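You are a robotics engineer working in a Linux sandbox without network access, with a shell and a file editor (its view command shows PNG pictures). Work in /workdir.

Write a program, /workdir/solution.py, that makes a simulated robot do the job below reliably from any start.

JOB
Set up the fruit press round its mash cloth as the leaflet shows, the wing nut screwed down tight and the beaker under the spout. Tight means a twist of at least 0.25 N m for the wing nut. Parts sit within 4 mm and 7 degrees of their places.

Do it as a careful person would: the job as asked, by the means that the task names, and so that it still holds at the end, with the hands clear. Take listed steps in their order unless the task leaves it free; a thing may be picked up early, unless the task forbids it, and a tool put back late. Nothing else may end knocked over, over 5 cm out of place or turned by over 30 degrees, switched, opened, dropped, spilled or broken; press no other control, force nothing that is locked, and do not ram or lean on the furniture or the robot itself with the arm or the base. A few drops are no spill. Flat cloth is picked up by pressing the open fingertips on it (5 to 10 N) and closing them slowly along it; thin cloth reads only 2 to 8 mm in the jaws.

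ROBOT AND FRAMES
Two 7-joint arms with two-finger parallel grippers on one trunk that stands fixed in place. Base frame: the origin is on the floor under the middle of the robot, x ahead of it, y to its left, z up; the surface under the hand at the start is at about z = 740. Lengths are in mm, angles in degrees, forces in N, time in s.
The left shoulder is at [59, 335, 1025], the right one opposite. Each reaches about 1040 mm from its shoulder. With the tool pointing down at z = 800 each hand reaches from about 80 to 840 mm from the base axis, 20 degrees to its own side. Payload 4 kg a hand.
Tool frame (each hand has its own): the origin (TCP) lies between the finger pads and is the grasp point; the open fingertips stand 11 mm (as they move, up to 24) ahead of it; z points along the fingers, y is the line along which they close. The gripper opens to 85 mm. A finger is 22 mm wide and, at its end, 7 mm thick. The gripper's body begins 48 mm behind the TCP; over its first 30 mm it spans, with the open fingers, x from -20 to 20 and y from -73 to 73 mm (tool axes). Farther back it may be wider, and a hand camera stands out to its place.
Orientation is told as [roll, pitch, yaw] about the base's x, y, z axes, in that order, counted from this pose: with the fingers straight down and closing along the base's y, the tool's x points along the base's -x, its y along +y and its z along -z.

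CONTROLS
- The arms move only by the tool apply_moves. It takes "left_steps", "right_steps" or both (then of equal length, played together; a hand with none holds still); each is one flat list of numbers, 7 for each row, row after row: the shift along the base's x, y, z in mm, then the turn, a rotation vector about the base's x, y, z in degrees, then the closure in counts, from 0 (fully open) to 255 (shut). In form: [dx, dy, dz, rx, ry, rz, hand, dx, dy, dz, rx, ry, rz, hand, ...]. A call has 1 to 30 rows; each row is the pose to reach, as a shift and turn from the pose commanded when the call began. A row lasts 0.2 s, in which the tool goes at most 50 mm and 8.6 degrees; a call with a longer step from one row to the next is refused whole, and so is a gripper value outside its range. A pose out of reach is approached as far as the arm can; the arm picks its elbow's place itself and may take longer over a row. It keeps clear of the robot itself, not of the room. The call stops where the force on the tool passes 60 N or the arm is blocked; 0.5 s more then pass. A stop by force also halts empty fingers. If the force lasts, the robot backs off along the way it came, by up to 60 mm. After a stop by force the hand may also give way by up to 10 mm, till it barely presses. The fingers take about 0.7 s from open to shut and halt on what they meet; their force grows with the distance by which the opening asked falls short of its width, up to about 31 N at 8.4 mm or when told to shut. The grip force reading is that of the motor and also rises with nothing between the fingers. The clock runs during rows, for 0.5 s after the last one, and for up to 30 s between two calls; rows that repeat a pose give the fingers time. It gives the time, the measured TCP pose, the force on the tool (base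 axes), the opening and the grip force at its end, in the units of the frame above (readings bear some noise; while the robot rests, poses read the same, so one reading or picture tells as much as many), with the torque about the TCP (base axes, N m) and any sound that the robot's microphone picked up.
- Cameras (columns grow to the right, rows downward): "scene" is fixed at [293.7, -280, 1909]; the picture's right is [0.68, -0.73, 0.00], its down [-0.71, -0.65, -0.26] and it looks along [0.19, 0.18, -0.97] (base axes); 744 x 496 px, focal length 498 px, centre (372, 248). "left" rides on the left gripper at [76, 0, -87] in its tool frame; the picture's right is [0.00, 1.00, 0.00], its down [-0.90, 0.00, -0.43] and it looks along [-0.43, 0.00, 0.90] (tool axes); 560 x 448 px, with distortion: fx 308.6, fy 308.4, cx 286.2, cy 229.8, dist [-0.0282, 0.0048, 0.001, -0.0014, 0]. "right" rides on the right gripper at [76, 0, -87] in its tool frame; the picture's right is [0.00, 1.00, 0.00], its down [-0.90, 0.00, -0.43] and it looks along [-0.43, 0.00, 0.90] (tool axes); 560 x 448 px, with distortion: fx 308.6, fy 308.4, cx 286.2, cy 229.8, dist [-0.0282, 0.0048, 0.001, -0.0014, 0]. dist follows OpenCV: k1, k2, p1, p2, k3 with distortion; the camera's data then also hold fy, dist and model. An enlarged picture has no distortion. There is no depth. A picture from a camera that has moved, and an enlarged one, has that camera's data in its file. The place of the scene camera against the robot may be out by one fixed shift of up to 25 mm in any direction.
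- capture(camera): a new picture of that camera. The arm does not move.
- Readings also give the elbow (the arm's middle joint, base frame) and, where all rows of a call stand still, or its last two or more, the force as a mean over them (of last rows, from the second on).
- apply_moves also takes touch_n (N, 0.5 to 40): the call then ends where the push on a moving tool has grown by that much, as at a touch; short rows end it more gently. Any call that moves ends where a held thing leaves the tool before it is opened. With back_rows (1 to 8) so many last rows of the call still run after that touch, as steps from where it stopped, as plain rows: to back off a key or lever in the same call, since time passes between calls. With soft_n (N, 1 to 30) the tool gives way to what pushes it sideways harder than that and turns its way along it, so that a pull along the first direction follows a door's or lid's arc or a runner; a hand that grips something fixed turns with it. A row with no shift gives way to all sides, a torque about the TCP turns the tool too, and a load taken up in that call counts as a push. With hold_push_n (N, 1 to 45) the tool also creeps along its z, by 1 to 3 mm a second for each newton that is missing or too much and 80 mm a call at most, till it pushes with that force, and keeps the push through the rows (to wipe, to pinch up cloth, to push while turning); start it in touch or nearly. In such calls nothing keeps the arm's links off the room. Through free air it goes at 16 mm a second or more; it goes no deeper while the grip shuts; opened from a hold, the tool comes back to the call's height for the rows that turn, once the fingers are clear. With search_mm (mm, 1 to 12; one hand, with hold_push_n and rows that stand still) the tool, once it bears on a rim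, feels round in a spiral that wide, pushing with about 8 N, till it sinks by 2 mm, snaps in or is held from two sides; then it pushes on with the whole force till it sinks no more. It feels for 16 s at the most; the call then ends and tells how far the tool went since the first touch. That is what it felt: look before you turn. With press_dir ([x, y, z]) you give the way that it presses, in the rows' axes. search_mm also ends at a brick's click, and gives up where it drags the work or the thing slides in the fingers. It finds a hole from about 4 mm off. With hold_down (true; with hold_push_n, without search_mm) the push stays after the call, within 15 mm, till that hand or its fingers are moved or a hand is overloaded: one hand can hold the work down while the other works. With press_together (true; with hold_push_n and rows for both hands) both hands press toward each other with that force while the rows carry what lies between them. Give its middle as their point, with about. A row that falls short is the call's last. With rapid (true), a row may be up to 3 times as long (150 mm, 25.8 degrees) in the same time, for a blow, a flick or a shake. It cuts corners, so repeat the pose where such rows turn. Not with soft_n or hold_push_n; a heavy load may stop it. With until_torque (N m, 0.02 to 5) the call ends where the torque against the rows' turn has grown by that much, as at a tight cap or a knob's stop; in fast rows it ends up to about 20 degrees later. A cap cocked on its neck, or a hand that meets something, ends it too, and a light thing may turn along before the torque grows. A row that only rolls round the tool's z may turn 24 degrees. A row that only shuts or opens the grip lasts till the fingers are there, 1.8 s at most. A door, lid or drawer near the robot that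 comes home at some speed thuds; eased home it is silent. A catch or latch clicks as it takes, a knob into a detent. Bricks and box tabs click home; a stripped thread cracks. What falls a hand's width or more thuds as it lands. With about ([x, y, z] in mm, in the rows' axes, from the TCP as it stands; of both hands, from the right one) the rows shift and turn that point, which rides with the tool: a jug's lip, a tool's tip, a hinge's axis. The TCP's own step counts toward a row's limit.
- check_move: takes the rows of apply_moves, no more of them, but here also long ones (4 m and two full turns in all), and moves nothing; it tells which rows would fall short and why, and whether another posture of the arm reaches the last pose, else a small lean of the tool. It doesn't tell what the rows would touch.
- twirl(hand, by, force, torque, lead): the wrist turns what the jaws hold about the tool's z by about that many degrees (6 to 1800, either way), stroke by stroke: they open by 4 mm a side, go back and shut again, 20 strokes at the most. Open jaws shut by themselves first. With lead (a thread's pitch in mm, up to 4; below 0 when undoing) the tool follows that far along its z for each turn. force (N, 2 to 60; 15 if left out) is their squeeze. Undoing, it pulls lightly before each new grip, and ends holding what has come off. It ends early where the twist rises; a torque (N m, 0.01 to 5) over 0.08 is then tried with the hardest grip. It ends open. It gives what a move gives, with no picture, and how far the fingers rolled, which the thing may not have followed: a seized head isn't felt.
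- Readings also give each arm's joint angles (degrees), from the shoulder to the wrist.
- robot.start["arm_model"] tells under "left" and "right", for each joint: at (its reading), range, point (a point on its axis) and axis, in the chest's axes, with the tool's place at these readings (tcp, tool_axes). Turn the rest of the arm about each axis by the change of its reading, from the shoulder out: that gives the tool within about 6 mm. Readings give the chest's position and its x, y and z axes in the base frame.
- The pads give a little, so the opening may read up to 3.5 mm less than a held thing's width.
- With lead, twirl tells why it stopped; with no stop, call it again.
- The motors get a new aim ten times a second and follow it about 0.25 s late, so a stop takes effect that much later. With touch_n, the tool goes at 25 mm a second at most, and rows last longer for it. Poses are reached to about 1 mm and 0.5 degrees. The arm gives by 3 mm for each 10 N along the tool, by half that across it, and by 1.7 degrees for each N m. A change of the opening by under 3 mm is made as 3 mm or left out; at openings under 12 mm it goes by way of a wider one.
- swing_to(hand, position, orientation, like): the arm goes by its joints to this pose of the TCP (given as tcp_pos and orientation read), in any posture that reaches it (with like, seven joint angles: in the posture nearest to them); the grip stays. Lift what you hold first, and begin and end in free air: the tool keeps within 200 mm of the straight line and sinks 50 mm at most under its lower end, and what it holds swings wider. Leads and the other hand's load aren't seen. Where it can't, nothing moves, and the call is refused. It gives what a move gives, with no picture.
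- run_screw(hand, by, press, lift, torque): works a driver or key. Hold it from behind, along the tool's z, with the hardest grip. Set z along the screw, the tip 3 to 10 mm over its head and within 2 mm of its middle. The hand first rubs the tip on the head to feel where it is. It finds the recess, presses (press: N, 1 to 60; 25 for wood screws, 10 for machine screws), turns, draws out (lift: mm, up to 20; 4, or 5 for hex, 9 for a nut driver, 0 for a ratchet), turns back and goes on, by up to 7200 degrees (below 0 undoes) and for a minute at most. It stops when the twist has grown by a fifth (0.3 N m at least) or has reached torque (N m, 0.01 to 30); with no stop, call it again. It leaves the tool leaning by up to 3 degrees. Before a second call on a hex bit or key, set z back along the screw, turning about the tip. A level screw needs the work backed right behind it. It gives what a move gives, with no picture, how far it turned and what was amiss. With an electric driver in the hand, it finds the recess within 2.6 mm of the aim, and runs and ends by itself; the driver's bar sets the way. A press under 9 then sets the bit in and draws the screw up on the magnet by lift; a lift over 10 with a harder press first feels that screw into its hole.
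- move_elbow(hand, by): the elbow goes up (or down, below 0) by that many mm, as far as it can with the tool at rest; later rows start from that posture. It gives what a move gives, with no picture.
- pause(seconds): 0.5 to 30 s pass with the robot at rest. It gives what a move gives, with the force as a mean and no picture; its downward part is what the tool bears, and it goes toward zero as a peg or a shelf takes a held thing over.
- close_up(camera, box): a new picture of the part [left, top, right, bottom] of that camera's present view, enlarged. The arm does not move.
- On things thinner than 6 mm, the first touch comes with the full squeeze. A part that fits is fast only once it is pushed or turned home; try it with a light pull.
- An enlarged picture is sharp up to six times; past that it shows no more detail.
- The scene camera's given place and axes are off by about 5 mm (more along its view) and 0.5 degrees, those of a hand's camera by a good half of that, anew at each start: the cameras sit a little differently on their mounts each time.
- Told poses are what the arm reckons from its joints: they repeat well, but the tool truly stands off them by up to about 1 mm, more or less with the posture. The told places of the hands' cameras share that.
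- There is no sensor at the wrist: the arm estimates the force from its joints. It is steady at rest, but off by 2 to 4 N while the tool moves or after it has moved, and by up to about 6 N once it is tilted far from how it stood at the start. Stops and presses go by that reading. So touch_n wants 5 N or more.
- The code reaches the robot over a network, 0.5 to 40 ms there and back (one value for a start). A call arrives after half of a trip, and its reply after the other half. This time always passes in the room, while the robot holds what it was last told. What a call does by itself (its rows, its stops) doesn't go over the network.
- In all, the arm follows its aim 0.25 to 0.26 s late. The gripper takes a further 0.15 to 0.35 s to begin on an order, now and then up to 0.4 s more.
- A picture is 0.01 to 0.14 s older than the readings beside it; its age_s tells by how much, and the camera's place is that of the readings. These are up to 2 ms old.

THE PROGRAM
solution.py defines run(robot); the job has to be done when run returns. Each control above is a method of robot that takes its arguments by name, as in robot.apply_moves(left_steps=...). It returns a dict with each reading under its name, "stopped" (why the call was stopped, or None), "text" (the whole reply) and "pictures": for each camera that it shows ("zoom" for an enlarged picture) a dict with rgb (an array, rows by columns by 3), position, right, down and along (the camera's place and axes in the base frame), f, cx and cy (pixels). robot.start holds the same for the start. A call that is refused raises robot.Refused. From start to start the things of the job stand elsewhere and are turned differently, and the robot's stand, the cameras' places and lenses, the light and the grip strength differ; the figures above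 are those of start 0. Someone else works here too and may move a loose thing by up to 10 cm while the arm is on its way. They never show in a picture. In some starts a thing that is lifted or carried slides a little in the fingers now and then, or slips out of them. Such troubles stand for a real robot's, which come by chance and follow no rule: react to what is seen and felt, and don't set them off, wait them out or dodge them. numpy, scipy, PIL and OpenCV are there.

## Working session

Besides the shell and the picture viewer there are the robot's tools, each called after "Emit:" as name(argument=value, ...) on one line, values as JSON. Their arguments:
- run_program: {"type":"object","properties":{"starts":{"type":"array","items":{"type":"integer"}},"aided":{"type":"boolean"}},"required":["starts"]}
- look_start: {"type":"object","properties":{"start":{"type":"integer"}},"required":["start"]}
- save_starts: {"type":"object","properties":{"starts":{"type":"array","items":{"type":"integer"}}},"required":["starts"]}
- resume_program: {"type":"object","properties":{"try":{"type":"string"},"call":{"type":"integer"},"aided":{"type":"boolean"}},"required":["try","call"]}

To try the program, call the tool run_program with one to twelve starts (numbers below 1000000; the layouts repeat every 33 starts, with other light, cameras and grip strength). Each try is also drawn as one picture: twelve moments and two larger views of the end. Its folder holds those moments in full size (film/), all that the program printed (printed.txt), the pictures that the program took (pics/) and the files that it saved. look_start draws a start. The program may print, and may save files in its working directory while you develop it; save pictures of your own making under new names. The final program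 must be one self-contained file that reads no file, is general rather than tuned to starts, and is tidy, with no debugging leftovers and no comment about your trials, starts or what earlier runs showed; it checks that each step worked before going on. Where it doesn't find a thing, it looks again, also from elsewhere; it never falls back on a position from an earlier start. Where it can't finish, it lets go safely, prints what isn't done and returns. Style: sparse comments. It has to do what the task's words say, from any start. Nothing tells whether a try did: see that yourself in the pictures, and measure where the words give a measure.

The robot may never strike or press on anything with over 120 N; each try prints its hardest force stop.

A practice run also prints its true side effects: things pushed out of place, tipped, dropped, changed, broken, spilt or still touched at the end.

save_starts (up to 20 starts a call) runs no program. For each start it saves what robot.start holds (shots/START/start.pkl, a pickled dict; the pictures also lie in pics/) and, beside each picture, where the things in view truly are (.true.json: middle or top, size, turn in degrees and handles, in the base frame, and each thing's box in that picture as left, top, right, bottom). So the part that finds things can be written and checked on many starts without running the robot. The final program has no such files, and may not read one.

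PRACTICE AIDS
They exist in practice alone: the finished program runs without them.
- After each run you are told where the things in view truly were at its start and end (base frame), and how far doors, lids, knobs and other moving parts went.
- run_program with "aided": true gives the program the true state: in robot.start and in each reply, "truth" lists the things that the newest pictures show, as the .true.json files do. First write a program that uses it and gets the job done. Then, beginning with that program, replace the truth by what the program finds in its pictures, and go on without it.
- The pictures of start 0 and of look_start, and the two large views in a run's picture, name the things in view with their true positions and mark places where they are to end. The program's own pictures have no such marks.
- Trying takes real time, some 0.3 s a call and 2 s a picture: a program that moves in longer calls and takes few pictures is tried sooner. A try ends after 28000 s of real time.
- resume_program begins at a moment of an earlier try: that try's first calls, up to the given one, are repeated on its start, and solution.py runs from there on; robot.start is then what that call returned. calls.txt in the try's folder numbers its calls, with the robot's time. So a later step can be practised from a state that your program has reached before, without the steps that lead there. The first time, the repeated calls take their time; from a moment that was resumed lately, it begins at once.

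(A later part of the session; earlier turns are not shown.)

```bash
cd /workdir; cat src/10_geom.py src/20_parts.py src/25_hand.py
```

```text
"""Sets up the fruit press: basket, staples, boards, blocks, plate, wing nut and beaker."""
import contextlib
import functools
import itertools
import re

import cv2
import numpy as np
from numpy.linalg import inv as inverse
from scipy.ndimage import map_coordinates
from scipy.sparse.csgraph import dijkstra
from scipy.spatial import ConvexHull, cKDTree
from scipy.spatial.transform import Rotation

TABLE = 740.0
FAR = 72.0
UP = np.array([0.0, 0.0, 1.0])
DOWNWARD = np.diag([-1.0, 1.0, -1.0])
np.set_printoptions(suppress=True, linewidth=200, precision=2)  # dev
note = print  # dev
sketch = mark = lambda *a, **k: None  # dev


# ---------------------------------------------------------------- poses (4 x 4, mm and degrees)

def unit(v):
    v = np.asarray(v, float)
    return v / np.maximum(np.linalg.norm(v, axis=-1, keepdims=True), 1e-12)


def shift(x=0.0, y=0.0, z=0.0):
    T = np.eye(4)
    T[:3, 3] = x, y, z
    return T


def turn(x=0.0, y=0.0, z=0.0):
    T = np.eye(4)
    T[:3, :3] = Rotation.from_rotvec([x, y, z], degrees=True).as_matrix()
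    return T


def apply(T, points):
    return np.asarray(points, float) @ T[:3, :3].T + T[:3, 3]


def difference(A, B):
    """Shift and rotation vector, in the base's axes, that take pose A to pose B."""
    return np.r_[B[:3, 3] - A[:3, 3], Rotation.from_matrix(B[:3, :3] @ A[:3, :3].T).as_rotvec(degrees=True)]


def moved(T, step):
    out = turn(*step[3:]) @ T
    out[:3, 3] = T[:3, 3] + step[:3]
    return out


def raised(T, dz):
    return shift(z=dz) @ T


def heading(T):
    return np.degrees(np.arctan2(T[1, 0], T[0, 0]))


def tilt(T):
    return np.degrees(np.arccos(np.clip(T[2, 2], -1, 1)))


def wrap(angle, period=360.0):
    return (angle + period / 2) % period - period / 2


def arc(radius, start=0.0, end=360.0, count=36, centre=(0.0, 0.0)):
    a = np.radians(np.linspace(start, end, count, endpoint=end - start != 360))
    return np.c_[radius * np.cos(a), radius * np.sin(a)] + centre


def rectangle(x0, x1, y0, y1):
    return np.array([[x0, y0], [x1, y0], [x1, y1], [x0, y1]], float)


# ---------------------------------------------------------------- shapes

class Shape:
    """A rigid thing: samples of its edges, for fitting, and convex solids, for hiding and outlines."""

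    def __init__(self, spacing=2.0):
        self.spacing = spacing
        self.rows, self.solids, self.paints = [], [], []

    def edge(self, a, b, n1, n2, soft=False):
        a, b = np.asarray(a, float), np.asarray(b, float)
        length = np.linalg.norm(b - a)
        count = max(1, int(round(length / self.spacing)))
        for s in (np.arange(count) + 0.5) / count:
            self.rows.append(np.r_[a + s * (b - a), unit(b - a), n1, n2, soft, length / count])

    def prism(self, outline, z0, z1, T=np.eye(4), paint=None, edges="tbs"):
        """Outline (anticlockwise; clockwise for a hole) drawn out along z, with top, bottom and side edges."""
        outline = np.asarray(outline, float)
        low, high = (apply(T, np.c_[outline, np.full(len(outline), z)]) for z in (z0, z1))
        axis = T[:3, 2]
        normals = unit(np.cross(np.roll(low, -1, 0) - low, axis))
        for i in range(len(outline)):
            j = (i + 1) % len(outline)
            if "t" in edges:
                self.edge(high[i], high[j], normals[i], axis)
            if "b" in edges:
                self.edge(low[i], low[j], normals[i], -axis)
            if "s" in edges:
                self.edge(low[j], high[j], normals[i], normals[j], normals[i] @ normals[j] > 0.9)
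        if paint:
            self.solid(np.r_[low, high], paint)

    def solid(self, corners, paint):
        self.solids.append(np.asarray(corners, float))
        self.paints.append(paint)

    def finish(self):
        rows = np.array(self.rows).reshape(-1, 14)
        self.points, self.tangents, self.n1, self.n2 = (rows[:, i:i + 3] for i in (0, 3, 6, 9))
        self.soft, self.lengths = rows[:, 12] > 0, rows[:, 13]
        planes = [np.unique(ConvexHull(s).equations.round(5), axis=0) for s in self.solids]
        self.planes = np.concatenate(planes)
        self.firsts = np.cumsum([0] + [len(p) for p in planes[:-1]])
        self.corners = np.concatenate(self.solids)
        ends = np.cumsum([len(s) for s in self.solids])
        self.parts = [slice(end - len(s), end) for end, s in zip(ends, self.solids)]
        self.low, self.high = self.corners.min(0), self.corners.max(0)
        self.middle = (self.low + self.high) / 2
        self.radius = np.linalg.norm(self.corners - self.middle, axis=1).max()
        return self

    def resting(self, pose):
        """The pose, turned like this one, in which the shape stands over the origin and touches z = 0."""
        return shift(*-apply(pose, self.middle)[:2], -apply(pose, self.corners)[:, 2].min()) @ pose

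    def hides(self, points, eye, margin=0.0):
        """Whether the solids, grown by margin, lie between these points and the eye (own frame)."""
        depth = points @ self.planes[:, :3].T + self.planes[:, 3] - margin
        rate = (eye - points) @ self.planes[:, :3].T
        t = -depth / np.where(np.abs(rate) < 1e-9, 1e-9, rate)
        enter = np.maximum.reduceat(np.where(rate <= -1e-9, t, 0.0), self.firsts, axis=1)
        leave = np.minimum.reduceat(np.where(rate > -1e-9, t, 1.0), self.firsts, axis=1)
        return (np.maximum(enter, 0) < np.minimum(leave, 1)).any(1)

    def field(self):
        """A grid of the distance to the solids, out to FAR, and its spacing."""
        step = max(1.5, self.radius / 65)
        grid = np.full(((self.high - self.low + 2 * FAR) / step).astype(int) + 2, FAR, np.float32)
        for corners, planes in zip(self.solids, np.split(self.planes.astype(np.float32), self.firsts[1:])):
            first, last = (corners.min(0) - self.low) // step, (corners.max(0) - self.low + 2 * FAR) // step + 1
            box = tuple(slice(int(a), int(b)) for a, b in zip(first, last))
            x, y, z = ((axis * step + low - FAR).astype(np.float32) for axis, low in zip(np.ogrid[box], self.low))
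            depth = functools.reduce(np.maximum, ((a * x + b * y) + (c * z + d) for a, b, c, d in planes))
            out = [np.maximum(np.maximum(c.min() - axis, axis - c.max()), 0) for axis, c in zip((x, y, z), corners.T)]
            beyond = np.sqrt(out[0] ** 2 + out[1] ** 2 + out[2] ** 2)
            grid[box] = np.minimum(grid[box], np.where(beyond > 0, np.maximum(depth, beyond), depth))
        return grid, step

    def distance(self, points):
        """A lower bound of the distance from the points (own frame) to the solids."""
        grid, step = self.field
        return map_coordinates(grid, ((points - self.low + FAR) / step).T, order=1, cval=FAR)

    def facing(self, eye):
        """Indices of the edge samples that an eye (own frame) can see."""
        sight = unit(eye - self.points)
        a, b = (sight * self.n1).sum(1), (sight * self.n2).sum(1)
        show = np.where(self.soft, a * b < 0, np.maximum(a, b) > 0.05)
        show &= np.abs((sight * self.tangents).sum(1)) < 0.97
        index = np.flatnonzero(show)
        lifted = self.points[index] + 0.3 * unit(self.n1[index] + self.n2[index])
        return index[~self.hides(lifted, eye, -0.05)]


# ---------------------------------------------------------------- the parts (z up, origin at the bottom)

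ON_EDGE = turn(x=90)
TRAY_FLOOR, CLOTH_TOP, SPINDLE_TOP = 78.0, 148.0, 246.0
LUG_HOLE, LUG_TOP = np.array([10.0, 76.0]), 84.0
NOTCH, BATTEN_TOP = 24.0, 26.0
BEAKER_SPOT = np.array([0.0, -126.0, 14.0])


def base_shape():
    """Origin on the spindle's axis; the spout points along -y."""
    shape = Shape(5.0)
    shape.prism(rectangle(-115, 115, -165, 110), 0, 12, paint="wood", edges="ts")
    shape.prism(rectangle(-113, 113, -163, 108), 0, 14, paint="wood", edges="")
    for angle in (90, 210, 330):
        shape.prism(rectangle(78, 112, -12, 12), 14, 18, turn(z=angle), "red", edges="")
        shape.prism(rectangle(74, 96, -8, 8), 18, 74, turn(z=angle), "red", edges="")
    shape.prism(arc(94, count=24), 73, TRAY_FLOOR, paint="red", edges="")
    outer, inner = arc(97, -85, 265, 25), arc(92, -85, 265, 25)
    for k in range(24):
        shape.prism([inner[k], outer[k], outer[k + 1], inner[k + 1]], TRAY_FLOOR, 93, paint="red", edges="")
    shape.prism(np.r_[arc(96.9, -85, 265, 61), arc(91.6, 265, -85, 61)], TRAY_FLOOR, 93, edges="t")
    shape.prism(rectangle(-9.5, 9.5, -112.5, -95), 75, 86, paint="red", edges="ts")
    shape.solid(np.r_[np.c_[arc(53.2, count=20), np.full(20, TRAY_FLOOR)], np.c_[arc(53.2, count=20), np.full(20, 138)],
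                      np.c_[arc(47, count=20), np.full(20, CLOTH_TOP)]], "cloth")
    shape.spacing = 2.0
    shape.prism(arc(6.9, count=24), CLOTH_TOP, SPINDLE_TOP - 3, paint="steel", edges="s")
    shape.prism(arc(5.2, count=16), SPINDLE_TOP - 3, SPINDLE_TOP + 0.4, paint="steel", edges="t")
    return shape.finish()


def basket_shape():
    """Origin on the basket's axis; the middle stave stands on +x."""
    shape = Shape(3.0)
    for k in range(-3, 4):
        shape.prism(rectangle(56.3, 63.1, -10.4, 10.4), 0, 92, turn(z=25.2 * k), "wood")
    hoop = arc(63.9, -86, 86, 15)
    for z0, z1 in ((12, 26), (69, 83)):
        for a, b in zip(hoop, hoop[1:]):
            shape.prism([0.98 * a, a, b, 0.98 * b], z0, z1, paint="steel", edges="")
            for z, way in ((z0, -UP), (z1, UP)):
                shape.edge(np.r_[a, z], np.r_[b, z], np.r_[unit(a + b), 0], way)
    shape.spacing = 1.5
    for k in (1, -1):
        add_lug(shape, shift(*LUG_HOLE * [1, k], LUG_TOP) @ turn(z=90 - 90 * k))
    return shape.finish()


def add_lug(shape, T=np.eye(4)):
    """Origin at the mouth of the hole; the lug points along +y."""
    shape.prism(rectangle(-8, 8, -11.5, 7.9), -10.8, 0, T, "steel")
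    shape.prism(arc(3.35, count=16)[::-1], -10.8, 0, T, edges="t")
    return shape


def add_bar(shape, z0, z1, notched_below, T):
    top = [(40, z1), (33.5, z1), (32, z1 - 3), (16, z1 - 3), (14.5, z1)]
    top += [(-x, z) for x, z in top[::-1]]
    bottom = [(-x, z0 + z1 - z) for x, z in top] if notched_below else [(-40, z0), (40, z0)]
    shape.prism(bottom + top, -7, 7, T @ ON_EDGE)
    shape.prism(rectangle(-40, 40, z0 + 3 * notched_below, z1 - 3), -7, 7, T @ ON_EDGE, "wood", edges="")
    for x0, x1 in ((-40, -33.5), (-14.5, 14.5), (33.5, 40)):
        shape.prism(rectangle(x0, x1, z0, z1), -7, 7, T @ ON_EDGE, "wood", edges="")


def board_shape():
    """Origin at the middle of the full disc; the round side is +x."""
    shape = Shape(2.0)
    rim = arc(55, -89.5, 89.5, 25)
    shape.prism(np.r_[rim, [(0.4, 8), (7.8, 8), (7.8, -8), (0.4, -8)]], 0, 11.8)
    shape.prism(arc(55, -81.8, 81.8, 15), 0, 11.8, paint="wood", edges="")
    for k in (1, -1):
        shape.prism(rectangle(0.4, 8, *sorted((8 * k, 54.5 * k))), 0, 11.8, paint="wood", edges="")
    add_bar(shape, 11.8, BATTEN_TOP, False, shift(NOTCH) @ turn(z=90))
    return shape.finish()


def block_shape():
    shape = Shape(1.5)
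    add_bar(shape, 0, 20, True, np.eye(4))
    return shape.finish()


def plate_shape():
    shape = Shape()
    shape.prism(arc(37, count=48), 0, 8, paint="red")
    shape.prism(arc(15, count=32), 8, 20, paint="red")
    shape.prism(arc(7.8, count=24)[::-1], 0, 20, edges="t")
    return shape.finish()


def nut_shape():
    shape = Shape(1.2)
    shape.prism(arc(13.8, count=32), 0, 18, paint="dark")
    shape.prism(arc(8.4, count=24)[::-1], 0, 18, edges="t")
    for angle in (0, 180):
        wing = [(12.5, 3.8), (35.4, 9.4), (39.5, 25.7), (31, 29.5), (12.5, 16)]
        shape.prism(wing, -3.85, 3.85, turn(z=angle) @ ON_EDGE, "dark")
    return shape.finish()


def staple_shape():
    """Origin under the middle of the head."""
    shape = Shape(0.8)
    side = [(1.8, 0), (3, 1.2), (3, 14.8), (1.8, 16)]
    shape.prism(side + [(-y, z) for y, z in side[::-1]], -14.8, 14.8, turn(z=90) @ ON_EDGE, "green")
    for x in (-10, 10):
        shape.prism(arc(2.0, count=16, centre=(x, 0)), -22, 0, paint="steel", edges="sb")
    return shape.finish()


def box_shape(outline, height, spacing=100.0):
    shape = Shape(spacing)
    shape.prism(outline, 0, height, paint="wood")
    return shape.finish()


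def beaker_shape():
    shape = Shape()
    shape.prism(arc(25), 0, 49.8, edges="bs")
    shape.prism(arc(25), 0, 3, paint="white", edges="")
    ring = arc(1, count=18)
    for a, b in zip(ring, np.roll(ring, -1, 0)):
        shape.prism([22 * a, 25 * a, 25 * b, 22 * b], 3, 49.8, paint="white", edges="")
        shape.prism([21.9 * a, 25.8 * a, 25.8 * b, 21.9 * b], 49.8, 52.5, paint="blue", edges="")
    shape.prism(arc(25.8), 49.8, 52.5, edges="tb")
    shape.prism(arc(21.9)[::-1], 49.8, 52.5, edges="t")
    return shape.finish()


def leaflet_shape():
    """Origin at the middle of the sheet's lower edge; it leans back along +x."""
    shape = Shape(8.0)
    shape.prism(rectangle(0, 3, -212, 212), 0, 299, turn(y=30), "paper")
    return shape.finish()


class Kind:
    """A sort of thing: its shape, telling colours, the turn after which it looks the same, and its count.

    Its bed is the turn that lays it on its side, for those that can wait like that.
    """

    def __init__(self, name, shape, paints, period, count, least_area, least_score=0.3, bed=np.eye(4)):
        self.name, self.shape, self.paints, self.bed = name, shape, paints, bed
        self.period, self.count, self.least_area, self.least_score = period, count, least_area, least_score

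    def marks(self):
        """The corners of the solids that have its telling colours."""
        return np.concatenate([s for s, paint in zip(self.shape.solids, self.shape.paints) if paint in self.paints])


BASE = Kind("press base", base_shape(), ["red", "wood"], 360, 1, 6000, 0.12)
LEAFLET = Kind("leaflet", leaflet_shape(), ["paper"], 360, 1, 15000, 0.12)
BASKET = Kind("basket half", basket_shape(), ["wood"], 360, 2, 1200, 0.22, turn(y=90))
HOLDER = Kind("staple block", box_shape(rectangle(-58, 58, -20, 20), 30, 2.5), ["wood"], 180, 1, 2000, 0.4)
BOARD = Kind("half board", board_shape(), ["wood"], 360, 2, 2000)
BLOCK = Kind("notched block", block_shape(), ["wood"], 180, 4, 500, 0.24, ON_EDGE)
PLATE = Kind("pressure plate", plate_shape(), ["red"], 15, 1, 1500)
BEAKER = Kind("beaker", beaker_shape(), ["blue"], 15, 1, 40, 0.2, turn(x=89))
NUT = Kind("wing nut", nut_shape(), ["dark"], 180, 1, 300, 0.15, ON_EDGE)
STAPLE = Kind("staple", staple_shape(), ["green"], 180, 2, 60, 0.2, ON_EDGE)
LUG = Kind("lug", add_lug(Shape(0.8)).finish(), [], 360, 0, 0)
UNSEEN = Kind("whatever stands on the table", box_shape(rectangle(380, 1200, -800, 800), 265), [], 360, 0, 0)
LOOSE = (BASKET, HOLDER, BOARD, PLATE, BLOCK, BEAKER, NUT)


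class Thing:
    def __init__(self, kind, pose):
        self.kind, self.shape, self.pose = kind, kind.shape, pose
        self.place, self.bad_grips = None, []

    @property
    def middle(self):
        return apply(self.pose, self.shape.middle)

    @property
    def toppled(self):
        return min(tilt(self.pose @ same) for same in likenesses(self.kind)) > 25


def likenesses(kind):
    """The turns of a part after which it looks the same."""
    turns = [turn(z=yaw) for yaw in range(0, 360, kind.period)]
    flip = shift(z=kind.shape.high[2]) @ turn(x=180)
    return turns + [T @ flip for T in turns] if kind in (BLOCK, HOLDER) else turns


# ---------------------------------------------------------------- the robot's own geometry

SHOULDER = np.array([60.0, 330.0, 1024.7])
OTHER_ARM = np.array([80.0, -345.0])  # where it rises when it is parked, as the left arm has it
UPPER_ARM, FOREARM, HAND_LENGTH = 421.0, 314.3, 309.5
LENS = np.array([76.0, 0.0, -87.0])
LENS_TILT = 25.5
OPEN = 85.2
SIDES = {"left": 1, "right": -1}


def fingertip(gap):
    """How far the fingertips stand ahead of the TCP at this opening."""
    return np.sqrt(57.0 ** 2 - (37.0 - (OPEN - gap) / 2) ** 2) - 32.4


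def finger_outlines(gap):
    """Outlines in the tool's (y, z), with their half widths along x, of one finger's pieces."""
    y, z = gap / 2, fingertip(gap)
    swing = np.radians(45.0 * (OPEN - gap) / OPEN - 7)
    knuckle = np.array([30.6 + 31.7 * np.cos(swing), -83.0 + 31.7 * np.sin(swing)])
    joint = np.array([y + 6.0, z - 44.0])
    return [(rectangle(y, y + 7, z - 37.5, z), 11.0),
            (rectangle(y + 7, y + 13.5, z - 42, z - 6.5), 8.5),
            (np.array([(y + 13.5, z - 39), (y + 13.5, z - 54), (y + 28, z - 54), (y + 28, z - 44.5)]), 13.5),
            (np.r_[arc(6.5, count=8, centre=(y + 25, z - 50)), arc(6.5, count=8, centre=knuckle)], 13.5),
            (np.r_[arc(6.0, count=8, centre=joint), arc(6.0, count=8, centre=(13, -77))], 15.5)]


@functools.lru_cache(maxsize=None)
def gripper_shape(gap):
    """The fingers as the hand's own camera sees them."""
    shape = Shape(1.5)
    for side in (0, 180):
        frame = turn(z=side) @ turn(z=90) @ turn(x=90)
        for outline, half in finger_outlines(gap):
            shape.prism(outline, -half, half, frame, "dark", edges="")
    shape.prism(rectangle(-20, 20, -38, 38), -100, -48, paint="dark", edges="")
    return shape.finish()


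@functools.lru_cache(maxsize=None)
def gripper_balls(gap):
    """Balls (x, y, z, radius) in the tool's frame that stand for the hand, its camera and the wrist."""
    balls = []
    for outline, half in finger_outlines(gap):
        ring = outline[ConvexHull(outline).vertices]
        for a, b in zip(ring, np.roll(ring, -1, 0)):
            for s in np.arange(0, 1, 1 / np.ceil(np.linalg.norm(b - a) / 8)):
                y, z = a + s * (b - a)
                balls += [(x, k * y, z, 0) for x in (-half, 0, half) for k in (1, -1)]
    for z, width, half in ((-54, 18, 13.5), (-66, 27, 13.5), (-78, 35, 13.5), (-92, 32, 10)):
        balls += [(x, y, z, 6) for x in (-half, half) for y in np.linspace(-width, width, 7)]
    balls += [(x, y, -108, 9) for x, y in arc(29, count=12)]
    balls += [(-44, y, z, 13) for y in (-7, 7) for z in (-93, -116)]
    balls += [(82, 0, -100, 22), (55, 0, -116, 9), (60, -22, -160, 28), (60, 22, -160, 28)]
    balls += [(0, 0, -z, 42) for z in range(140, 320, 28)]
    return np.array(balls, float)


def posture(side, poses):
    """Wrist distance, the last three joint angles and the elbow for these tool poses, elbow up."""
    mirror = np.array([1.0, side, 1.0])
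    axes = poses[..., :3, :3] * mirror[:, None] * mirror
    wrist = poses[..., :3, 3] * mirror - HAND_LENGTH * axes[..., 2] - SHOULDER
    span = np.linalg.norm(wrist, axis=-1)
    out = unit(wrist)
    rise = unit(UP - out[..., 2:] * out)
    cos = np.clip((UPPER_ARM ** 2 + span ** 2 - FOREARM ** 2) / (2 * UPPER_ARM * span), -1, 1)[..., None]
    elbow = UPPER_ARM * (cos * out + np.sqrt(1 - cos ** 2) * rise)
    fore, hinge = unit(wrist - elbow), np.cross(rise, out)
    local = np.stack([np.cross(hinge, fore), hinge, fore], -2) @ (axes * [-1, -1, 1])
    roll = np.degrees(np.arctan2(local[..., 1, 2], local[..., 0, 2]))
    bend = np.degrees(np.arccos(np.clip(local[..., 2, 2], -1, 1)))
    spin = np.degrees(np.arctan2(local[..., 2, 1], -local[..., 2, 0]))
    return span, roll, bend, spin, (elbow + SHOULDER) * mirror


def strain(side, poses, in_passing=False):
    """Zero for a pose that comes easily to the arm, one at the edge of what it should be asked."""
    span, roll, bend, spin, _ = posture(side, poses)
    wrist = poses[..., :2, 3] - HAND_LENGTH * poses[..., :2, 2]
    apart = np.linalg.norm(wrist * [1, side] - OTHER_ARM, axis=-1)
    terms = [np.interp(span, (660, 718, 726, 729, 800), (0, 0.9, 1, 1.12, 3)), (310 - span) / 40,
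             (bend - 100) / 12, (35 - bend) / 20, (np.abs(roll) - 70) / 35, (215 - apart) / 60]
    if in_passing:
        return np.maximum(np.max(terms, axis=0), 0) / 1.12
    return np.maximum(np.max(terms + [(np.abs(spin) - 140) / 27], axis=0), 0)


def bearing(side, position):
    return np.degrees(np.arctan2(position[..., 1] - side * SHOULDER[1], position[..., 0] - SHOULDER[0]))


def to_course(side, pose, last_joint=None):
    """Position, spin and lean of a pose; the spin counts from the wrist's stop, so blends never cross it."""
    pointing = pose[:3, 2]
    lean = Rotation.from_rotvec(unit(np.cross(-UP, pointing)) * np.arccos(np.clip(-pointing[2], -1, 1)))
    yaw = heading(lean.inv().as_matrix() @ pose[:3, :3] @ DOWNWARD)
    rough = 180 - side * (posture(side, pose)[3] if last_joint is None else last_joint)
    spin = rough + wrap(yaw - bearing(side, pose[:3, 3]) - rough)
    return np.r_[pose[:3, 3], spin, (lean.as_rotvec(degrees=True) @ turn(z=yaw)[:3, :3])[:2]]


def from_course(side, courses):
    courses = np.atleast_2d(courses)
    yaw = courses[:, 3] + bearing(side, courses[:, :3])
    turns = (Rotation.from_rotvec(yaw[:, None] * UP, degrees=True)
             * Rotation.from_rotvec(np.c_[courses[:, 4:], np.zeros(len(courses))], degrees=True))
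    poses = np.tile(np.eye(4), (len(courses), 1, 1))
    poses[:, :3, :3] = turns.as_matrix() @ DOWNWARD
    poses[:, :3, 3] = courses[:, :3]
    return poses


def tool_pose(position, yaw, pitch=0.0):
    pose = shift(*position) @ turn(z=yaw) @ turn(y=pitch)
    pose[:3, :3] = pose[:3, :3] @ DOWNWARD
    return pose


def viewpoint(target, distance, yaw, elevation, above_centre=8.0):
    """The tool pose whose camera looks at the target from this distance, heading and elevation."""
    pose = tool_pose((0, 0, 0), yaw, LENS_TILT - 90 + elevation - above_centre)
    eye = target - distance * (turn(z=yaw) @ turn(y=elevation))[:3, 0]
    pose[:3, 3] = eye - pose[:3, :3] @ LENS
    return pose
```

```bash
cd /workdir; cat src/30_view.py src/35_fit.py
```

```text
# ---------------------------------------------------------------- pictures

def ramp(x, low, high):
    return np.clip((x - low) / (high - low), 0, 1)


def contrast(change):
    """The size of a change of colour, with hue counting for more than brightness."""
    grey = change.mean(-1, keepdims=True)
    return np.sqrt(grey[..., 0] ** 2 + 2.0 * ((change - grey) ** 2).sum(-1))


class Camera:
    """What has been learnt of a camera: how it sits on its mount, where the tool is, and its colour cast."""

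    def __init__(self):
        self.mount, self.tool_offsets, self.casts = np.eye(4), [], []

    @property
    def tool(self):
        first = self.tool_offsets[0]
        return moved(first, np.mean([difference(first, offset) for offset in self.tool_offsets[:8]], 0))


class View:
    """A picture and the pose of its camera, whose axes are right, down and along."""

    def __init__(self, picture, camera, enlarged=False):
        self.camera, self.enlarged = camera, enlarged
        self.rgb = np.asarray(picture["rgb"])
        self.height, self.width = self.rgb.shape[:2]
        self.told = np.eye(4)
        axes = np.array([picture[k] for k in ("right", "down", "along")], float).T
        self.told[:3, :3] = Rotation.from_matrix(axes).as_matrix()
        self.told[:3, 3] = picture["position"]
        self.focal = np.array([picture["f"], picture.get("fy", picture["f"])], float)
        self.centre = np.array([picture["cx"], picture["cy"]], float)
        self.dist = picture.get("dist")
        self.tones = cv2.GaussianBlur(self.rgb.astype(np.float32) + 4, (0, 0), 0.8)
        self.screens, self.edge_cache = [], {}

    @property
    def pose(self):
        return self.told @ self.camera.mount

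    @property
    def eye(self):
        return self.pose[:3, 3]

    def project(self, points):
        local = apply(inverse(self.pose), points)
        x, y = np.moveaxis(local[..., :2] / np.maximum(local[..., 2:], 1.0), -1, 0)
        if self.dist is not None:
            k1, k2, p1, p2, k3 = self.dist
            r2 = np.minimum(x * x + y * y, 3.0)
            g = 1 + r2 * (k1 + r2 * (k2 + r2 * k3))
            x, y = (x * g + 2 * p1 * x * y + p2 * (r2 + 2 * x * x), y * g + p1 * (r2 + 2 * y * y) + 2 * p2 * x * y)
        return np.stack([x, y], -1) * self.focal + self.centre

    def scale(self, point):
        """Pixels to the millimetre at this point."""
        return self.focal[0] / max((point - self.eye) @ self.pose[:3, 2], 30.0)

    def ray(self, pixel):
        """The direction in which this pixel looks."""
        aim = np.array(pixel, float)
        for _ in range(3):
            ray = self.pose[:3, :3] @ np.r_[(aim - self.centre) / self.focal, 1]
            aim += pixel - self.project(self.eye + 100 * ray)
        return unit(ray)

    def at_height(self, pixel, z):
        """The point at this height that shows in this pixel."""
        ray = self.ray(pixel)
        return self.eye + ray * (z - self.eye[2]) / min(ray[2], -1e-3)

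    def inside(self, pixels, border=2):
        return ((pixels > border) & (pixels < [self.width - border, self.height - border])).all(-1)

    def read(self, image, pixels):
        grid = (pixels - 0.5).astype(np.float32)
        return cv2.remap(image, grid[..., 0], grid[..., 1], cv2.INTER_LINEAR, borderMode=cv2.BORDER_REPLICATE)

    def hidden(self, points, screens):
        out = np.zeros(len(points), bool)
        for shape, pose, margin in screens:
            back = inverse(pose)
            local, eye = apply(back, points), apply(back, self.eye)
            sight = eye - local
            along = np.clip(((shape.middle - local) * sight).sum(1) / (sight * sight).sum(1), 0, 1)
            near = np.linalg.norm(local + along[:, None] * sight - shape.middle, axis=1) < shape.radius + margin
            near &= ~out
            if near.any():
                out[near] = shape.hides(local[near], eye, margin)
        return out

    def visible(self, shape, pose, screens=()):
        index = shape.facing(apply(inverse(pose), self.eye))
        points = apply(pose, shape.points[index])
        ahead = (points - self.eye) @ self.pose[:3, 2] > 20
        keep = ahead & self.inside(self.project(points))
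        index, points = index[keep], points[keep]
        return index[~self.hidden(points, list(screens) + self.screens)]

    def profiles(self, shape, pose, index, reach):
        """Pixels and normals of these edge samples, and contrast and brightness across each, pixel by pixel."""
        points = apply(pose, shape.points[index])
        pixels = self.project(points)
        along = unit(self.project(points + 0.5 * shape.tangents[index] @ pose[:3, :3].T) - pixels)
        across = along[:, ::-1] * [1, -1]
        grid = pixels[:, None] + np.arange(-reach - 1, reach + 2)[:, None] * across[:, None]
        tones = sum(self.read(self.tones, grid + s * along[:, None]) for s in (-1.5, 0, 1.5)) / 3
        return pixels, across, contrast((tones[:, 2:] - tones[:, :-2]) / 2), tones[:, 1:-1].mean(2)

    def edge_maps(self, tolerance):
        """For eight directions, how surely (out of 255) an edge runs that way within this many pixels."""
        if 0 not in self.edge_cache:
            dx, dy = (cv2.Sobel(np.sqrt(self.tones), cv2.CV_32F, *order) / 8 for order in ((1, 0), (0, 1)))
            angles = np.arange(8, dtype=np.float32) * np.float32(np.pi / 8)
            strength = np.array([contrast(dy * np.cos(a) - dx * np.sin(a)) for a in angles])
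            sureness = ramp(strength, 0.08, 0.6) * (strength / (strength.max(0) + 1e-6)) ** 6
            self.edge_cache[0] = (255 * sureness).astype(np.uint8)
        if tolerance not in self.edge_cache:
            disc = cv2.getStructuringElement(cv2.MORPH_ELLIPSE, (2 * tolerance + 1,) * 2)
            self.edge_cache[tolerance] = np.array([cv2.GaussianBlur(cv2.dilate(m, disc), (0, 0), 0.6 * tolerance)
                                                   for m in self.edge_cache[0]])
        return self.edge_cache[tolerance]

    def learn_cast(self):
        """The table's colour, taken from the bluer part of what lies at its height."""
        grid = np.mgrid[400:800:8, -500:500:8, TABLE:TABLE + 1].reshape(3, -1).T
        grid = grid[self.inside(self.project(grid))]
        grid = grid[~self.hidden(grid, self.screens)]
        if len(grid) > 200:
            tones = self.read(cv2.blur(self.rgb, (5, 5)), self.project(grid)[None])[0] + 8.0
            warmth = tones[:, 0] / tones[:, 2]
            low, high = np.percentile(warmth, [10, 40])
            self.camera.casts.append(np.median(tones[(warmth >= low) & (warmth <= high)], 0))

    def colours(self):
        """For each paint, how likely each pixel is to show it."""
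        smooth = cv2.GaussianBlur(self.rgb.astype(np.float32), (0, 0), 0.6) + 8
        tones = np.log(smooth / np.median(self.camera.casts, 0).astype(np.float32))
        light, rg, gb = tones.mean(2), tones[..., 0] - tones[..., 1], tones[..., 1] - tones[..., 2]
        red = ramp(rg - gb, 0.2, 0.4)
        green = ramp(-rg, 0.1, 0.25) * ramp(gb, 0.05, 0.2)
        bleached = 0.14 * ramp(smooth.max(2), 215, 255)
        wood = ramp(rg + gb + bleached, 0.27, 0.45) * (1 - red) * (1 - green)
        blue = ramp(-rg - gb, 0.1, 0.3)
        plain = (1 - red) * (1 - green) * (1 - wood) * (1 - blue)
        table = (plain > 0.5) & (np.abs(light) < 0.45)
        light = light - (np.median(light[table]) if table.any() else 0)
        share, around, hue = (cv2.blur(plain * image, (91, 91)) for image in (1, light, rg))
        shade = np.minimum(around / (share + 0.01), 0) - light
        warmer = ramp(cv2.GaussianBlur(plain * (rg - hue / (share + 0.01)), (0, 0), 1.2), 0.004, 0.022)
        warmer *= ramp(-cv2.GaussianBlur((red + wood) * ramp(light, -0.9, -0.5), (0, 0), 3), -0.1, -0.02)
        dark = plain * (0.55 * ramp(shade, 0.2, 0.55) * (1 - warmer) + warmer * ramp(shade, -0.1, 0.2))
        return dict(red=red, green=green, wood=wood, blue=blue, dark=dark,
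                    paper=np.maximum(ramp(light, 0.1, 0.3), red + wood))

    def paint(self, shape, pose, canvas, inks, scale=1.0, corner=(0, 0)):
        """Fills the outline of each solid on the canvas with its ink, the lowest first."""
        points = apply(pose, shape.corners)
        depths = (points - self.eye) @ self.pose[:3, 2]
        pixels = ((self.project(points) - corner) * scale - 0.5).clip(-4000, 4000)
        pixels = np.round(pixels * 16).astype(np.int32)
        for k in np.argsort([points[part, 2].mean() for part in shape.parts]):
            part = shape.parts[k]
            if depths[part].max() > 25:
                cv2.fillConvexPoly(canvas, cv2.convexHull(pixels[part][depths[part] > 5]), inks[k], shift=4)
        return canvas

    def clear_of(self, screens, paints=None):
        """One where neither the fingers nor these things show; with paints, only what looks like those counts."""
        free = np.ones((self.height, self.width), np.uint8)
        for shape, pose, _ in sorted(screens, key=lambda screen: screen[1][2, 3]):
            self.paint(shape, pose, free, [int(bool(paints) and paint not in (*paints, "paper", "cloth"))
                                           for paint in shape.paints])
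        for shape, pose, _ in self.screens:
            self.paint(shape, pose, free, [0] * len(shape.parts))
        return cv2.erode(free, np.ones((5, 5), np.uint8)).astype(np.float32)

    def blobs(self, paint, free):
        """Middle, longer side and area, in pixels, of each patch of this paint."""
        marked = (self.colours[paint] * free > 0.5).astype(np.uint8)
        marked = cv2.morphologyEx(marked, cv2.MORPH_CLOSE, np.ones((5, 5), np.uint8))
        return [(np.array([left + width / 2, top + height / 2]), max(width, height), area)
                for left, top, width, height, area in cv2.connectedComponentsWithStats(marked)[2][1:] if area > 10]


# ---------------------------------------------------------------- fitting shapes to pictures

ON_TABLE = np.array([8, 8, 0.1, 0.03, 0.03, 8])
ANYHOW = np.array([8, 8, 8, 10, 10, 10])
SURENESS = 0.1  # mm: one picture never places a thing better than this, however many edges it shows


def edge_pull(view, shape, pose, index, blur):
    """How far each edge sample is from an edge of the picture, its weight, and how that changes as it moves."""
    points = apply(pose, shape.points[index])
    scale = view.scale(apply(pose, shape.middle))
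    blur = max(blur * scale, 0.9)
    reach = int(2.2 * blur + 3)
    pixels, across, strength, brightness = view.profiles(shape, pose, index, reach)
    before, middle, after = strength[:, :-2], strength[:, 1:-1], strength[:, 2:]
    peaks = np.where((middle >= before) & (middle > after), ramp(middle / np.sqrt(brightness[:, 1:-1]), 0.12, 1.2), 0)
    offsets = np.arange(1 - reach, reach) + np.clip(
        0.5 * (before - after) / np.minimum(before - 2 * middle + after, -1e-6), -0.5, 0.5)
    votes = np.sqrt(peaks) * np.exp(-0.5 * (offsets / blur) ** 2)
    best = np.arange(len(index)), votes.argmax(1)
    trust = votes[best] ** 2 / (votes.sum(1) + 0.05)
    length = np.minimum(shape.lengths[index] * scale / 10, 1)
    weights = trust * length / (0.15 + 0.25 * blur ** 2 + (0.15 * scale) ** 2)
    weights /= 1 + weights.sum() * (SURENESS * scale) ** 2
    slopes = np.stack([((view.project(points + 0.05 * e) - pixels) * across).sum(1) for e in np.eye(3)], 1) / 0.05
    return offsets[best], weights, slopes, points, votes[best]


def twist_rows(slopes, points, frame):
    return np.c_[slopes @ frame[:3, :3], np.radians(np.cross(points - frame[:3, 3], slopes)) @ frame[:3, :3]]


def nudge(frame, twist):
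    """The motion that shifts and turns things along and about the axes of this frame."""
    return frame @ moved(np.eye(4), twist) @ inverse(frame)


def refine(views, things, spread, screens, frame, reach=3.0, twist=np.zeros(6)):
    """The motion, within spread along the frame's axes, that fits these things' edges best, and the fit."""
    for step, blur in enumerate(np.r_[np.geomspace(reach, 0.35, 6), 0.35]):
        motion = nudge(frame, twist)
        if step in (0, 3):
            seen = [(view, thing, view.visible(thing.shape, motion @ thing.pose, screens + screens_of(things, thing)))
                    for view in views for thing in things]
        normal, target, votes = np.diag(1 / spread ** 2), -twist / spread ** 2, []
        for view, thing, index in seen:
            if len(index) > 3:
                offsets, weights, slopes, points, vote = edge_pull(view, thing.shape, motion @ thing.pose, index, blur)
                rows = twist_rows(slopes, points, shift(*(frame[:3, :3] @ twist[:3])) @ frame)
                normal, target = normal + rows.T @ (rows * weights[:, None]), target + rows.T @ (weights * offsets)
                votes.append(vote)
        if not votes:
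            return np.eye(4), 0.0
        twist = twist + np.linalg.solve(normal, target)
    return nudge(frame, twist), np.concatenate(votes).mean()


def settle(views, thing, screens, spread=ON_TABLE, reach=3.0):
    """Fits a thing that lies still to the views; tells how well its edges fit."""
    frame = shift(*thing.middle)
    motion, fit = refine(views, [thing], spread, screens, frame, reach)
    thing.pose = motion @ thing.pose
    return fit


def sweep(views, shape, poses, axes, extent, step, screens):
    """Of these poses, shifted by up to extent along two axes, the one whose edges fit the views best."""
    offsets = np.arange(-extent, extent + 0.1, step)
    shifts = np.stack(np.meshgrid(offsets, offsets), -1).reshape(-1, 2) @ axes
    found = []
    for pose in poses:
        total, count = np.zeros(len(shifts)), 20
        for view in views:
            index = view.visible(shape, pose, screens)
            index = index[::1 + len(index) // 200]
            if len(index):
                points = apply(pose, shape.points[index])
                along = view.project(points + 0.5 * shape.tangents[index] @ pose[:3, :3].T) - view.project(points)
                ways = np.round(np.arctan2(along[:, 1], along[:, 0]) * 8 / np.pi).astype(int) % 8
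                maps = view.edge_maps(int(np.clip(0.6 * step * view.scale(apply(pose, shape.middle)), 1, 8)))
                pixels = view.project(points + shifts[:, None]).clip(0, [view.width - 1, view.height - 1]).astype(int)
                total, count = total + maps[ways, pixels[..., 1], pixels[..., 0]].sum(1), count + len(index)
        found.append((total.max() / count, shift(*shifts[total.argmax()]) @ pose))
    return max(found, key=lambda entry: entry[0])[1]


def sweep_table(views, thing, screens, extent, angle, step=2.0):
    about = shift(*thing.middle)
    poses = [nudge(about, [0, 0, 0, 0, 0, yaw]) @ thing.pose for yaw in range(-angle, angle + 1, 6)]
    thing.pose = sweep(views, thing.shape, poses, np.eye(3)[:2], extent, step, screens)


def calibrate(views, things, slack=0.0):
    """Fits the cameras' mounts together with the poses of the things, which may show up to slack out of place."""
< truncated lines 286-304 >
...ew, things[k].shape, shown, index, blur)
            rows = np.c_[-twist_rows(slopes, points, view.pose), twist_rows(slopes, points, frames[k])]
            columns = (6 * np.array([[cameras.index(view.camera)], [len(cameras) + k]]) + np.arange(6)).ravel()
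            normal[np.ix_(columns, columns)] += rows.T @ (rows * weights[:, None])
            target[columns] += rows.T @ (weights * (offsets + slopes @ lead))
        changes = np.linalg.solve(normal, target)
        total += changes
        for camera, change in zip(cameras, changes.reshape(-1, 6)):
            camera.mount = camera.mount @ moved(np.eye(4), change)
        for thing, frame, change in zip(things, frames, changes.reshape(-1, 6)[len(cameras):]):
            thing.pose = nudge(frame, change) @ thing.pose


def screens_of(things, but=None):
    return [(thing.shape, thing.pose, 0.3) for thing in things if thing is not but]


# ---------------------------------------------------------------- finding things by colour and outline

class Patch:
    """The part of a view round some pixels, shrunk so that outlines can be matched against it quickly."""

    def __init__(self, view, kind, free, pixel, scale, slack=0.0):
        self.view, self.kind = view, kind
        self.scale = min(1.0, 40 / (kind.shape.radius * scale))
        self.half = int(1.45 * kind.shape.radius * scale * self.scale) + 6
        self.slack = int(slack * self.scale)
        size = 2 * (self.half + self.slack)
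        warp = np.c_[np.eye(2) * self.scale, size / 2 - 0.5 + (0.5 - np.asarray(pixel)) * self.scale]

        def cut(image):
            return cv2.warpAffine(cv2.GaussianBlur(image, (0, 0), 0.4 / self.scale), warp, (size, size))

        self.pixel, self.free = np.asarray(pixel), cut(free)
        self.maps = {paint: cut(view.colours[paint] * free) for paint in kind.paints}

    def masks(self, pose):
        inks = [1 + (self.kind.paints.index(p) + 1 if p in self.kind.paints else 0) for p in self.kind.shape.paints]
        canvas = np.zeros((2 * self.half,) * 2, np.uint8)
        corner = self.view.project(apply(pose, self.kind.shape.middle)) - self.half / self.scale
        self.view.paint(self.kind.shape, pose, canvas, inks, self.scale, corner)
        near = cv2.dilate((canvas > 0).astype(np.float32), np.ones((3, 3), np.uint8))
        ring = cv2.dilate(near, np.ones((7, 7), np.uint8)) - near
        return [(canvas == k + 2).astype(np.float32) for k in range(len(self.kind.paints))], ring

    def match(self, pose):
        """The best score that this pose reaches when shifted, and the pixel at which its middle then shows."""
        masks, ring = self.masks(pose)
        area = sum(mask.sum() for mask in masks) + 1e-6
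        score = sum(cv2.matchTemplate(2 * self.maps[paint] - self.free, mask, cv2.TM_CCORR)
                    for paint, mask in zip(self.kind.paints, masks)) / area
        score -= cv2.matchTemplate(sum(self.maps.values()), ring, cv2.TM_CCORR) / (ring.sum() + 1e-6)
        _, best, _, place = cv2.minMaxLoc(score)
        return best, self.pixel + (np.array(place) - self.slack) / self.scale

    def best_upright(self, middle, yaws):
        """Score, heading and middle of the best match of an upright thing near this middle."""
        score, pixel, yaw = max(((*self.match(centred(self.kind, middle, turn(z=yaw))), yaw) for yaw in yaws),
                                key=lambda found: found[0])
        return score, yaw, self.view.at_height(pixel, middle[2])


def centred(kind, middle, orientation):
    return shift(*middle) @ orientation @ shift(*-kind.shape.middle)


def colour_fit(views, kind, pose, screens):
    """How well the colours in and round the outline fit, and in how many whole views that was seen."""
    middle, total, count = apply(pose, kind.shape.middle), 0.0, 0.0
    marks = apply(pose, 0.8 * kind.marks + 0.2 * kind.marks.mean(0))
    for view in views:
        if (middle - view.eye) @ view.pose[:3, 2] > 40 and view.inside(view.project(middle), -60):
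            in_front = [screen for screen in screens if view.hidden(marks, [screen]).mean() > 0.15]
            free = view.clear_of(in_front) * view.clear_of(screens, kind.paints)
            patch = Patch(view, kind, free, view.project(middle), view.scale(middle))
            masks, ring = patch.masks(pose)
            shown = sum((mask * patch.free).sum() for mask in masks)
            if shown > 3:
                inside = sum((mask * patch.maps[paint]).sum() for paint, mask in zip(kind.paints, masks)) / shown
                outside = (ring * sum(patch.maps.values())).sum() / max((ring * patch.free).sum(), 0.3 * ring.sum())
                share = (shown / sum(mask.sum() for mask in masks)) ** 2
                total, count = total + share * (inside - outside), count + share
    return total / max(count, 1e-6), count


def within_bounds(point):
    return 280 < point[0] < 1100 and abs(point[1]) < 800 and TABLE - 15 < point[2] < TABLE + 260


def sightings(view, kind, screens):
    """Scores and poses of the likeliest upright place of this kind in each patch of its colour."""
    free = view.clear_of(screens)
    for pixel, length, area in view.blobs(kind.paints[0], free):
        middle = view.at_height(pixel, TABLE + kind.shape.middle[2])
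        scale = view.scale(middle)
        if within_bounds(middle) and area > kind.least_area * scale ** 2:
            size = kind.shape.radius * scale
            patch = Patch(view, kind, free, pixel, scale, max(length / 2 - 0.4 * size, 0.7 * size))
            score, yaw, middle = patch.best_upright(middle, range(0, kind.period, 15))
            if score > 0.15:
                score, yaw, middle = patch.best_upright(middle, range(yaw - 9, yaw + 10, 3))
                yield score, centred(kind, middle, turn(z=yaw))


def merit(views, thing, screens, edges):
    """A score for a find, from the fit of its edges and of its colours."""
    colours, shown = colour_fit(views, thing.kind, thing.pose, screens)
    note(f"  {thing.kind.name} {thing.middle.round()} {heading(thing.pose):.0f} t{tilt(thing.pose):.0f} e{edges:.2f} c{colours:.2f} n{shown:.1f}")  # dev
    return edges * colours * min(shown / 0.5, 1)


def find(views, kind, count, known):
    """Up to count things of this kind that stand on the table in these views, besides the known ones."""
    found = []
    while len(found) < count:
        screens, scored = screens_of(known + found), []
        seen = [sighting for view in views for sighting in sightings(view, kind, screens)]
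        for _, pose in sorted(seen, key=lambda sighting: -sighting[0])[:10 * count]:
            if not any(alike(kind, pose, other.pose) for _, other in scored):
                thing = Thing(kind, pose)
                if kind is NUT:
                    sweep_table(views, thing, screens, 14, 24)
                edges = settle(views, thing, screens, reach=2 if kind is NUT else 5)
                scored.append((merit(views, thing, screens, edges), thing))
        before = len(found)
        for score, thing in sorted(scored, key=lambda entry: -entry[0]):
            if score > kind.least_score and len(found) < count and not any(overlap(thing, t) for t in known + found):
                found.append(thing)
        if len(found) == before:
            break
    return found


def crossing(eyes, rays, guess):
    """The point nearest to these lines of sight; along lines that all run one way, the guess decides."""
    across = np.eye(3) - np.asarray(rays)[:, :, None] * np.asarray(rays)[:, None]
    pull = np.einsum("nij,nj->i", across, eyes)
    return np.linalg.solve(across.sum(0) + 1e-3 * np.eye(3), pull + 1e-3 * np.asarray(guess))


def stray_points(views, kind, screens, near):
    """Points at which the kind's colour shows though no known thing accounts for it, the likeliest first."""
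    seen = []
    for view in views:
        for pixel, _, area in view.blobs(kind.paints[0], view.clear_of(screens, kind.paints)):
            low = view.at_height(pixel, TABLE + 10)
            if 0.5 * kind.least_area < area / view.scale(low) ** 2 < 8 * kind.shape.radius ** 2:
                seen.append((view.eye, view.ray(pixel), low))
    eyes, rays, lows = np.reshape(seen, (-1, 3, 3)).transpose(1, 0, 2)
    pairs = [[i, j] for i, j in itertools.combinations(range(len(seen)), 2) if (eyes[i] != eyes[j]).any()]
    points = list(filter(within_bounds, [*lows, *(crossing(eyes[k], rays[k], lows[k[0]]) for k in pairs)]))

    def support(point):
        misses = np.linalg.norm(np.cross(point - eyes, rays), axis=1) / (0.3 * kind.shape.radius + 2)
        return np.exp(-misses ** 2).sum() - np.linalg.norm((point - near)[:2]) / 300 - (point[2] - TABLE) / 250

    apart = []
    for point in sorted(points, key=support, reverse=True):
        if all(np.linalg.norm((point - other)[:2]) > kind.shape.radius + 25 for other in apart):
            apart.append(point)
    return apart


def orientations(kind):
    for slope in np.arange(0, 181, 22.5):
        count = max(1, round(16 * np.sin(np.radians(slope))))
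        for yaw, spin in itertools.product(np.arange(count) * 360 / count, np.arange(0, kind.period, 22.5)):
            yield turn(z=yaw) @ turn(x=slope) @ turn(z=spin)


def stray_poses(views, kind, point, screens):
    """Poses near this point, turned any way, whose outlines suit the colours in the views."""
    patches = [Patch(view, kind, view.clear_of(screens, kind.paints), view.project(point), view.scale(point),
                     kind.shape.radius * view.scale(point)) for view in views]

    def placed(middle, orientation):
        scores, pixels = zip(*(patch.match(centred(kind, middle, orientation)) for patch in patches))
        eyes, rays = [view.eye for view in views], [view.ray(pixel) for view, pixel in zip(views, pixels)]
        middle = crossing(eyes, rays, middle)
        miss = np.linalg.norm(np.cross(middle - eyes, rays), axis=1).mean()
        return np.mean(scores) - miss / kind.shape.radius, middle, orientation

    starts = []
    for found in sorted((placed(point, T) for T in orientations(kind)), key=lambda found: -found[0]):
        if len(starts) < 12 and not any(alike(kind, found[2], other[2], np.inf, 35) for other in starts):
            starts.append(found)
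    for found in starts:
        for angle in (12, 8, 5, 3):
            steps = angle * np.r_[np.zeros((1, 3)), np.eye(3), -np.eye(3)]
            found = max((placed(found[1], turn(*step) @ found[2]) for step in steps), key=lambda found: found[0])
        yield centred(kind, *found[1:])


def gap_under(thing, known):
    points = apply(thing.pose, thing.shape.points)
    gaps = [other.shape.distance(apply(inverse(other.pose), points)).min() for other in known]
    return min(points[:, 2].min() - TABLE, *gaps)


def squared(thing, known):
    """A copy of a thing with its steepest axis upright, let down on what is under it."""
    axis = thing.pose[:3, np.abs(thing.pose[2, :3]).argmax()]
    righting = np.degrees(np.arccos(min(abs(axis[2]), 1))) * unit(np.cross(axis * np.sign(axis[2]), UP))
    pivot = shift(*apply(thing.pose, thing.kind.marks.mean(0)))
    copy = Thing(thing.kind, nudge(pivot, [0, 0, 0, *righting]) @ thing.pose)
    gap = gap_under(copy, known)
    copy.pose = raised(copy.pose, -gap * (abs(gap) < 6))
    return copy


def find_stray(views, kind, point, known, likely):
    """A list with the thing of this kind that lies near this point, any way up or in one of the likely poses."""
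    screens, whole = screens_of(known), [view for view in views if not view.enlarged]

    def scored(thing, spread, favour):
        edges = settle(views, thing, screens, spread, 2)
        free = kind is STAPLE or not any(overlap(thing, other) for other in known)
        return favour * free * edges * merit(whole, thing, screens, edges), thing

    def at_rest(thing):
        for reach in (0.06 * kind.shape.radius + 0.5, 2):
            settle(views, thing, screens, ANYHOW, reach)
        square = squared(thing, known)
        aslant = np.linalg.norm(difference(thing.pose, square.pose)[3:]) > 4
        return [scored(*option) for option in [(square, ON_TABLE, 1.2)] + [(thing, ANYHOW, 1.0)] * int(aslant)
                if -5 < gap_under(option[0], known) < 4]

    options = [scored(Thing(kind, pose), ON_TABLE, 1.2) for pose in likely]
    options += [option for pose in stray_poses(whole, kind, point, screens) for option in at_rest(Thing(kind, pose))]
    for _, rough in sorted(options, key=lambda option: -option[0])[:4]:
        thing = Thing(kind, rough.pose)
        sweep_table(views, thing, screens, 0.3 * kind.shape.radius, 30, 0.04 * kind.shape.radius)
        options += at_rest(thing)
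    options = [(score * (1 if thing.toppled else 1.3), thing) for score, thing in options
               if score > 0.5 * kind.least_score]
    found = [thing for _, thing in sorted(options, key=lambda option: -option[0])[:1]]
    for thing in found:
        thing.pose = min((thing.pose @ same for same in likenesses(kind)), key=tilt)
    return found


def find_leaflet(views, known):
    """The leaflet, by the foot of its sheet in a plan of the table pieced together from the views."""
    grid = np.moveaxis(np.mgrid[620:1120:4, -800:800:4, TABLE:TABLE + 1][..., 0], 0, -1)
    total, count = np.zeros(grid.shape[:2]), 0.5
    for view in views:
        pixels = view.project(grid)
        free = view.read(view.clear_of(screens_of(known)), pixels) * view.inside(pixels)
        total, count = total + free * (2 * view.read(view.colours["paper"], pixels) - 1), count + free
    plan = (total / count).astype(np.float32)
    pattern = np.zeros((61, 141), np.float32)
    pattern[24:36, 9:132] = -1
    pattern[30:36, 17:124] = 1
    found = []
    for yaw in range(-30, 31, 2):
        turned = cv2.warpAffine(pattern, cv2.getRotationMatrix2D((70, 30), yaw, 1), pattern.shape[::-1])
        scores = cv2.filter2D(plan, -1, turned, borderType=cv2.BORDER_CONSTANT)
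        place = grid[np.unravel_index(scores.argmax(), scores.shape)]
        found.append((scores.max(), shift(*place) @ turn(z=yaw)))
    leaflet = Thing(LEAFLET, max(found, key=lambda entry: entry[0])[1])
    fit = settle(views, leaflet, screens_of(known), reach=7)
    note(f"  leaflet {leaflet.pose[:2, 3].round()} {heading(leaflet.pose):.0f} {max(f[0] for f in found):.0f} e{fit:.2f}")  # dev
    return [leaflet] if fit > 0.3 else []


def alike(kind, a, b, distance=10, angle=12):
    middle = shift(*kind.shape.middle)
    steps = [difference(a @ same @ middle, b @ middle) for same in likenesses(kind)]
    return any(np.linalg.norm(s[:3]) < distance and np.linalg.norm(s[3:]) < angle for s in steps)


def overlap(a, b):
    return any((y.shape.distance(apply(inverse(y.pose) @ x.pose, x.shape.points)) < -1).mean() > 0.04
               for x, y in ((a, b), (b, a))) or a.kind is b.kind and alike(a.kind, a.pose, b.pose)
```

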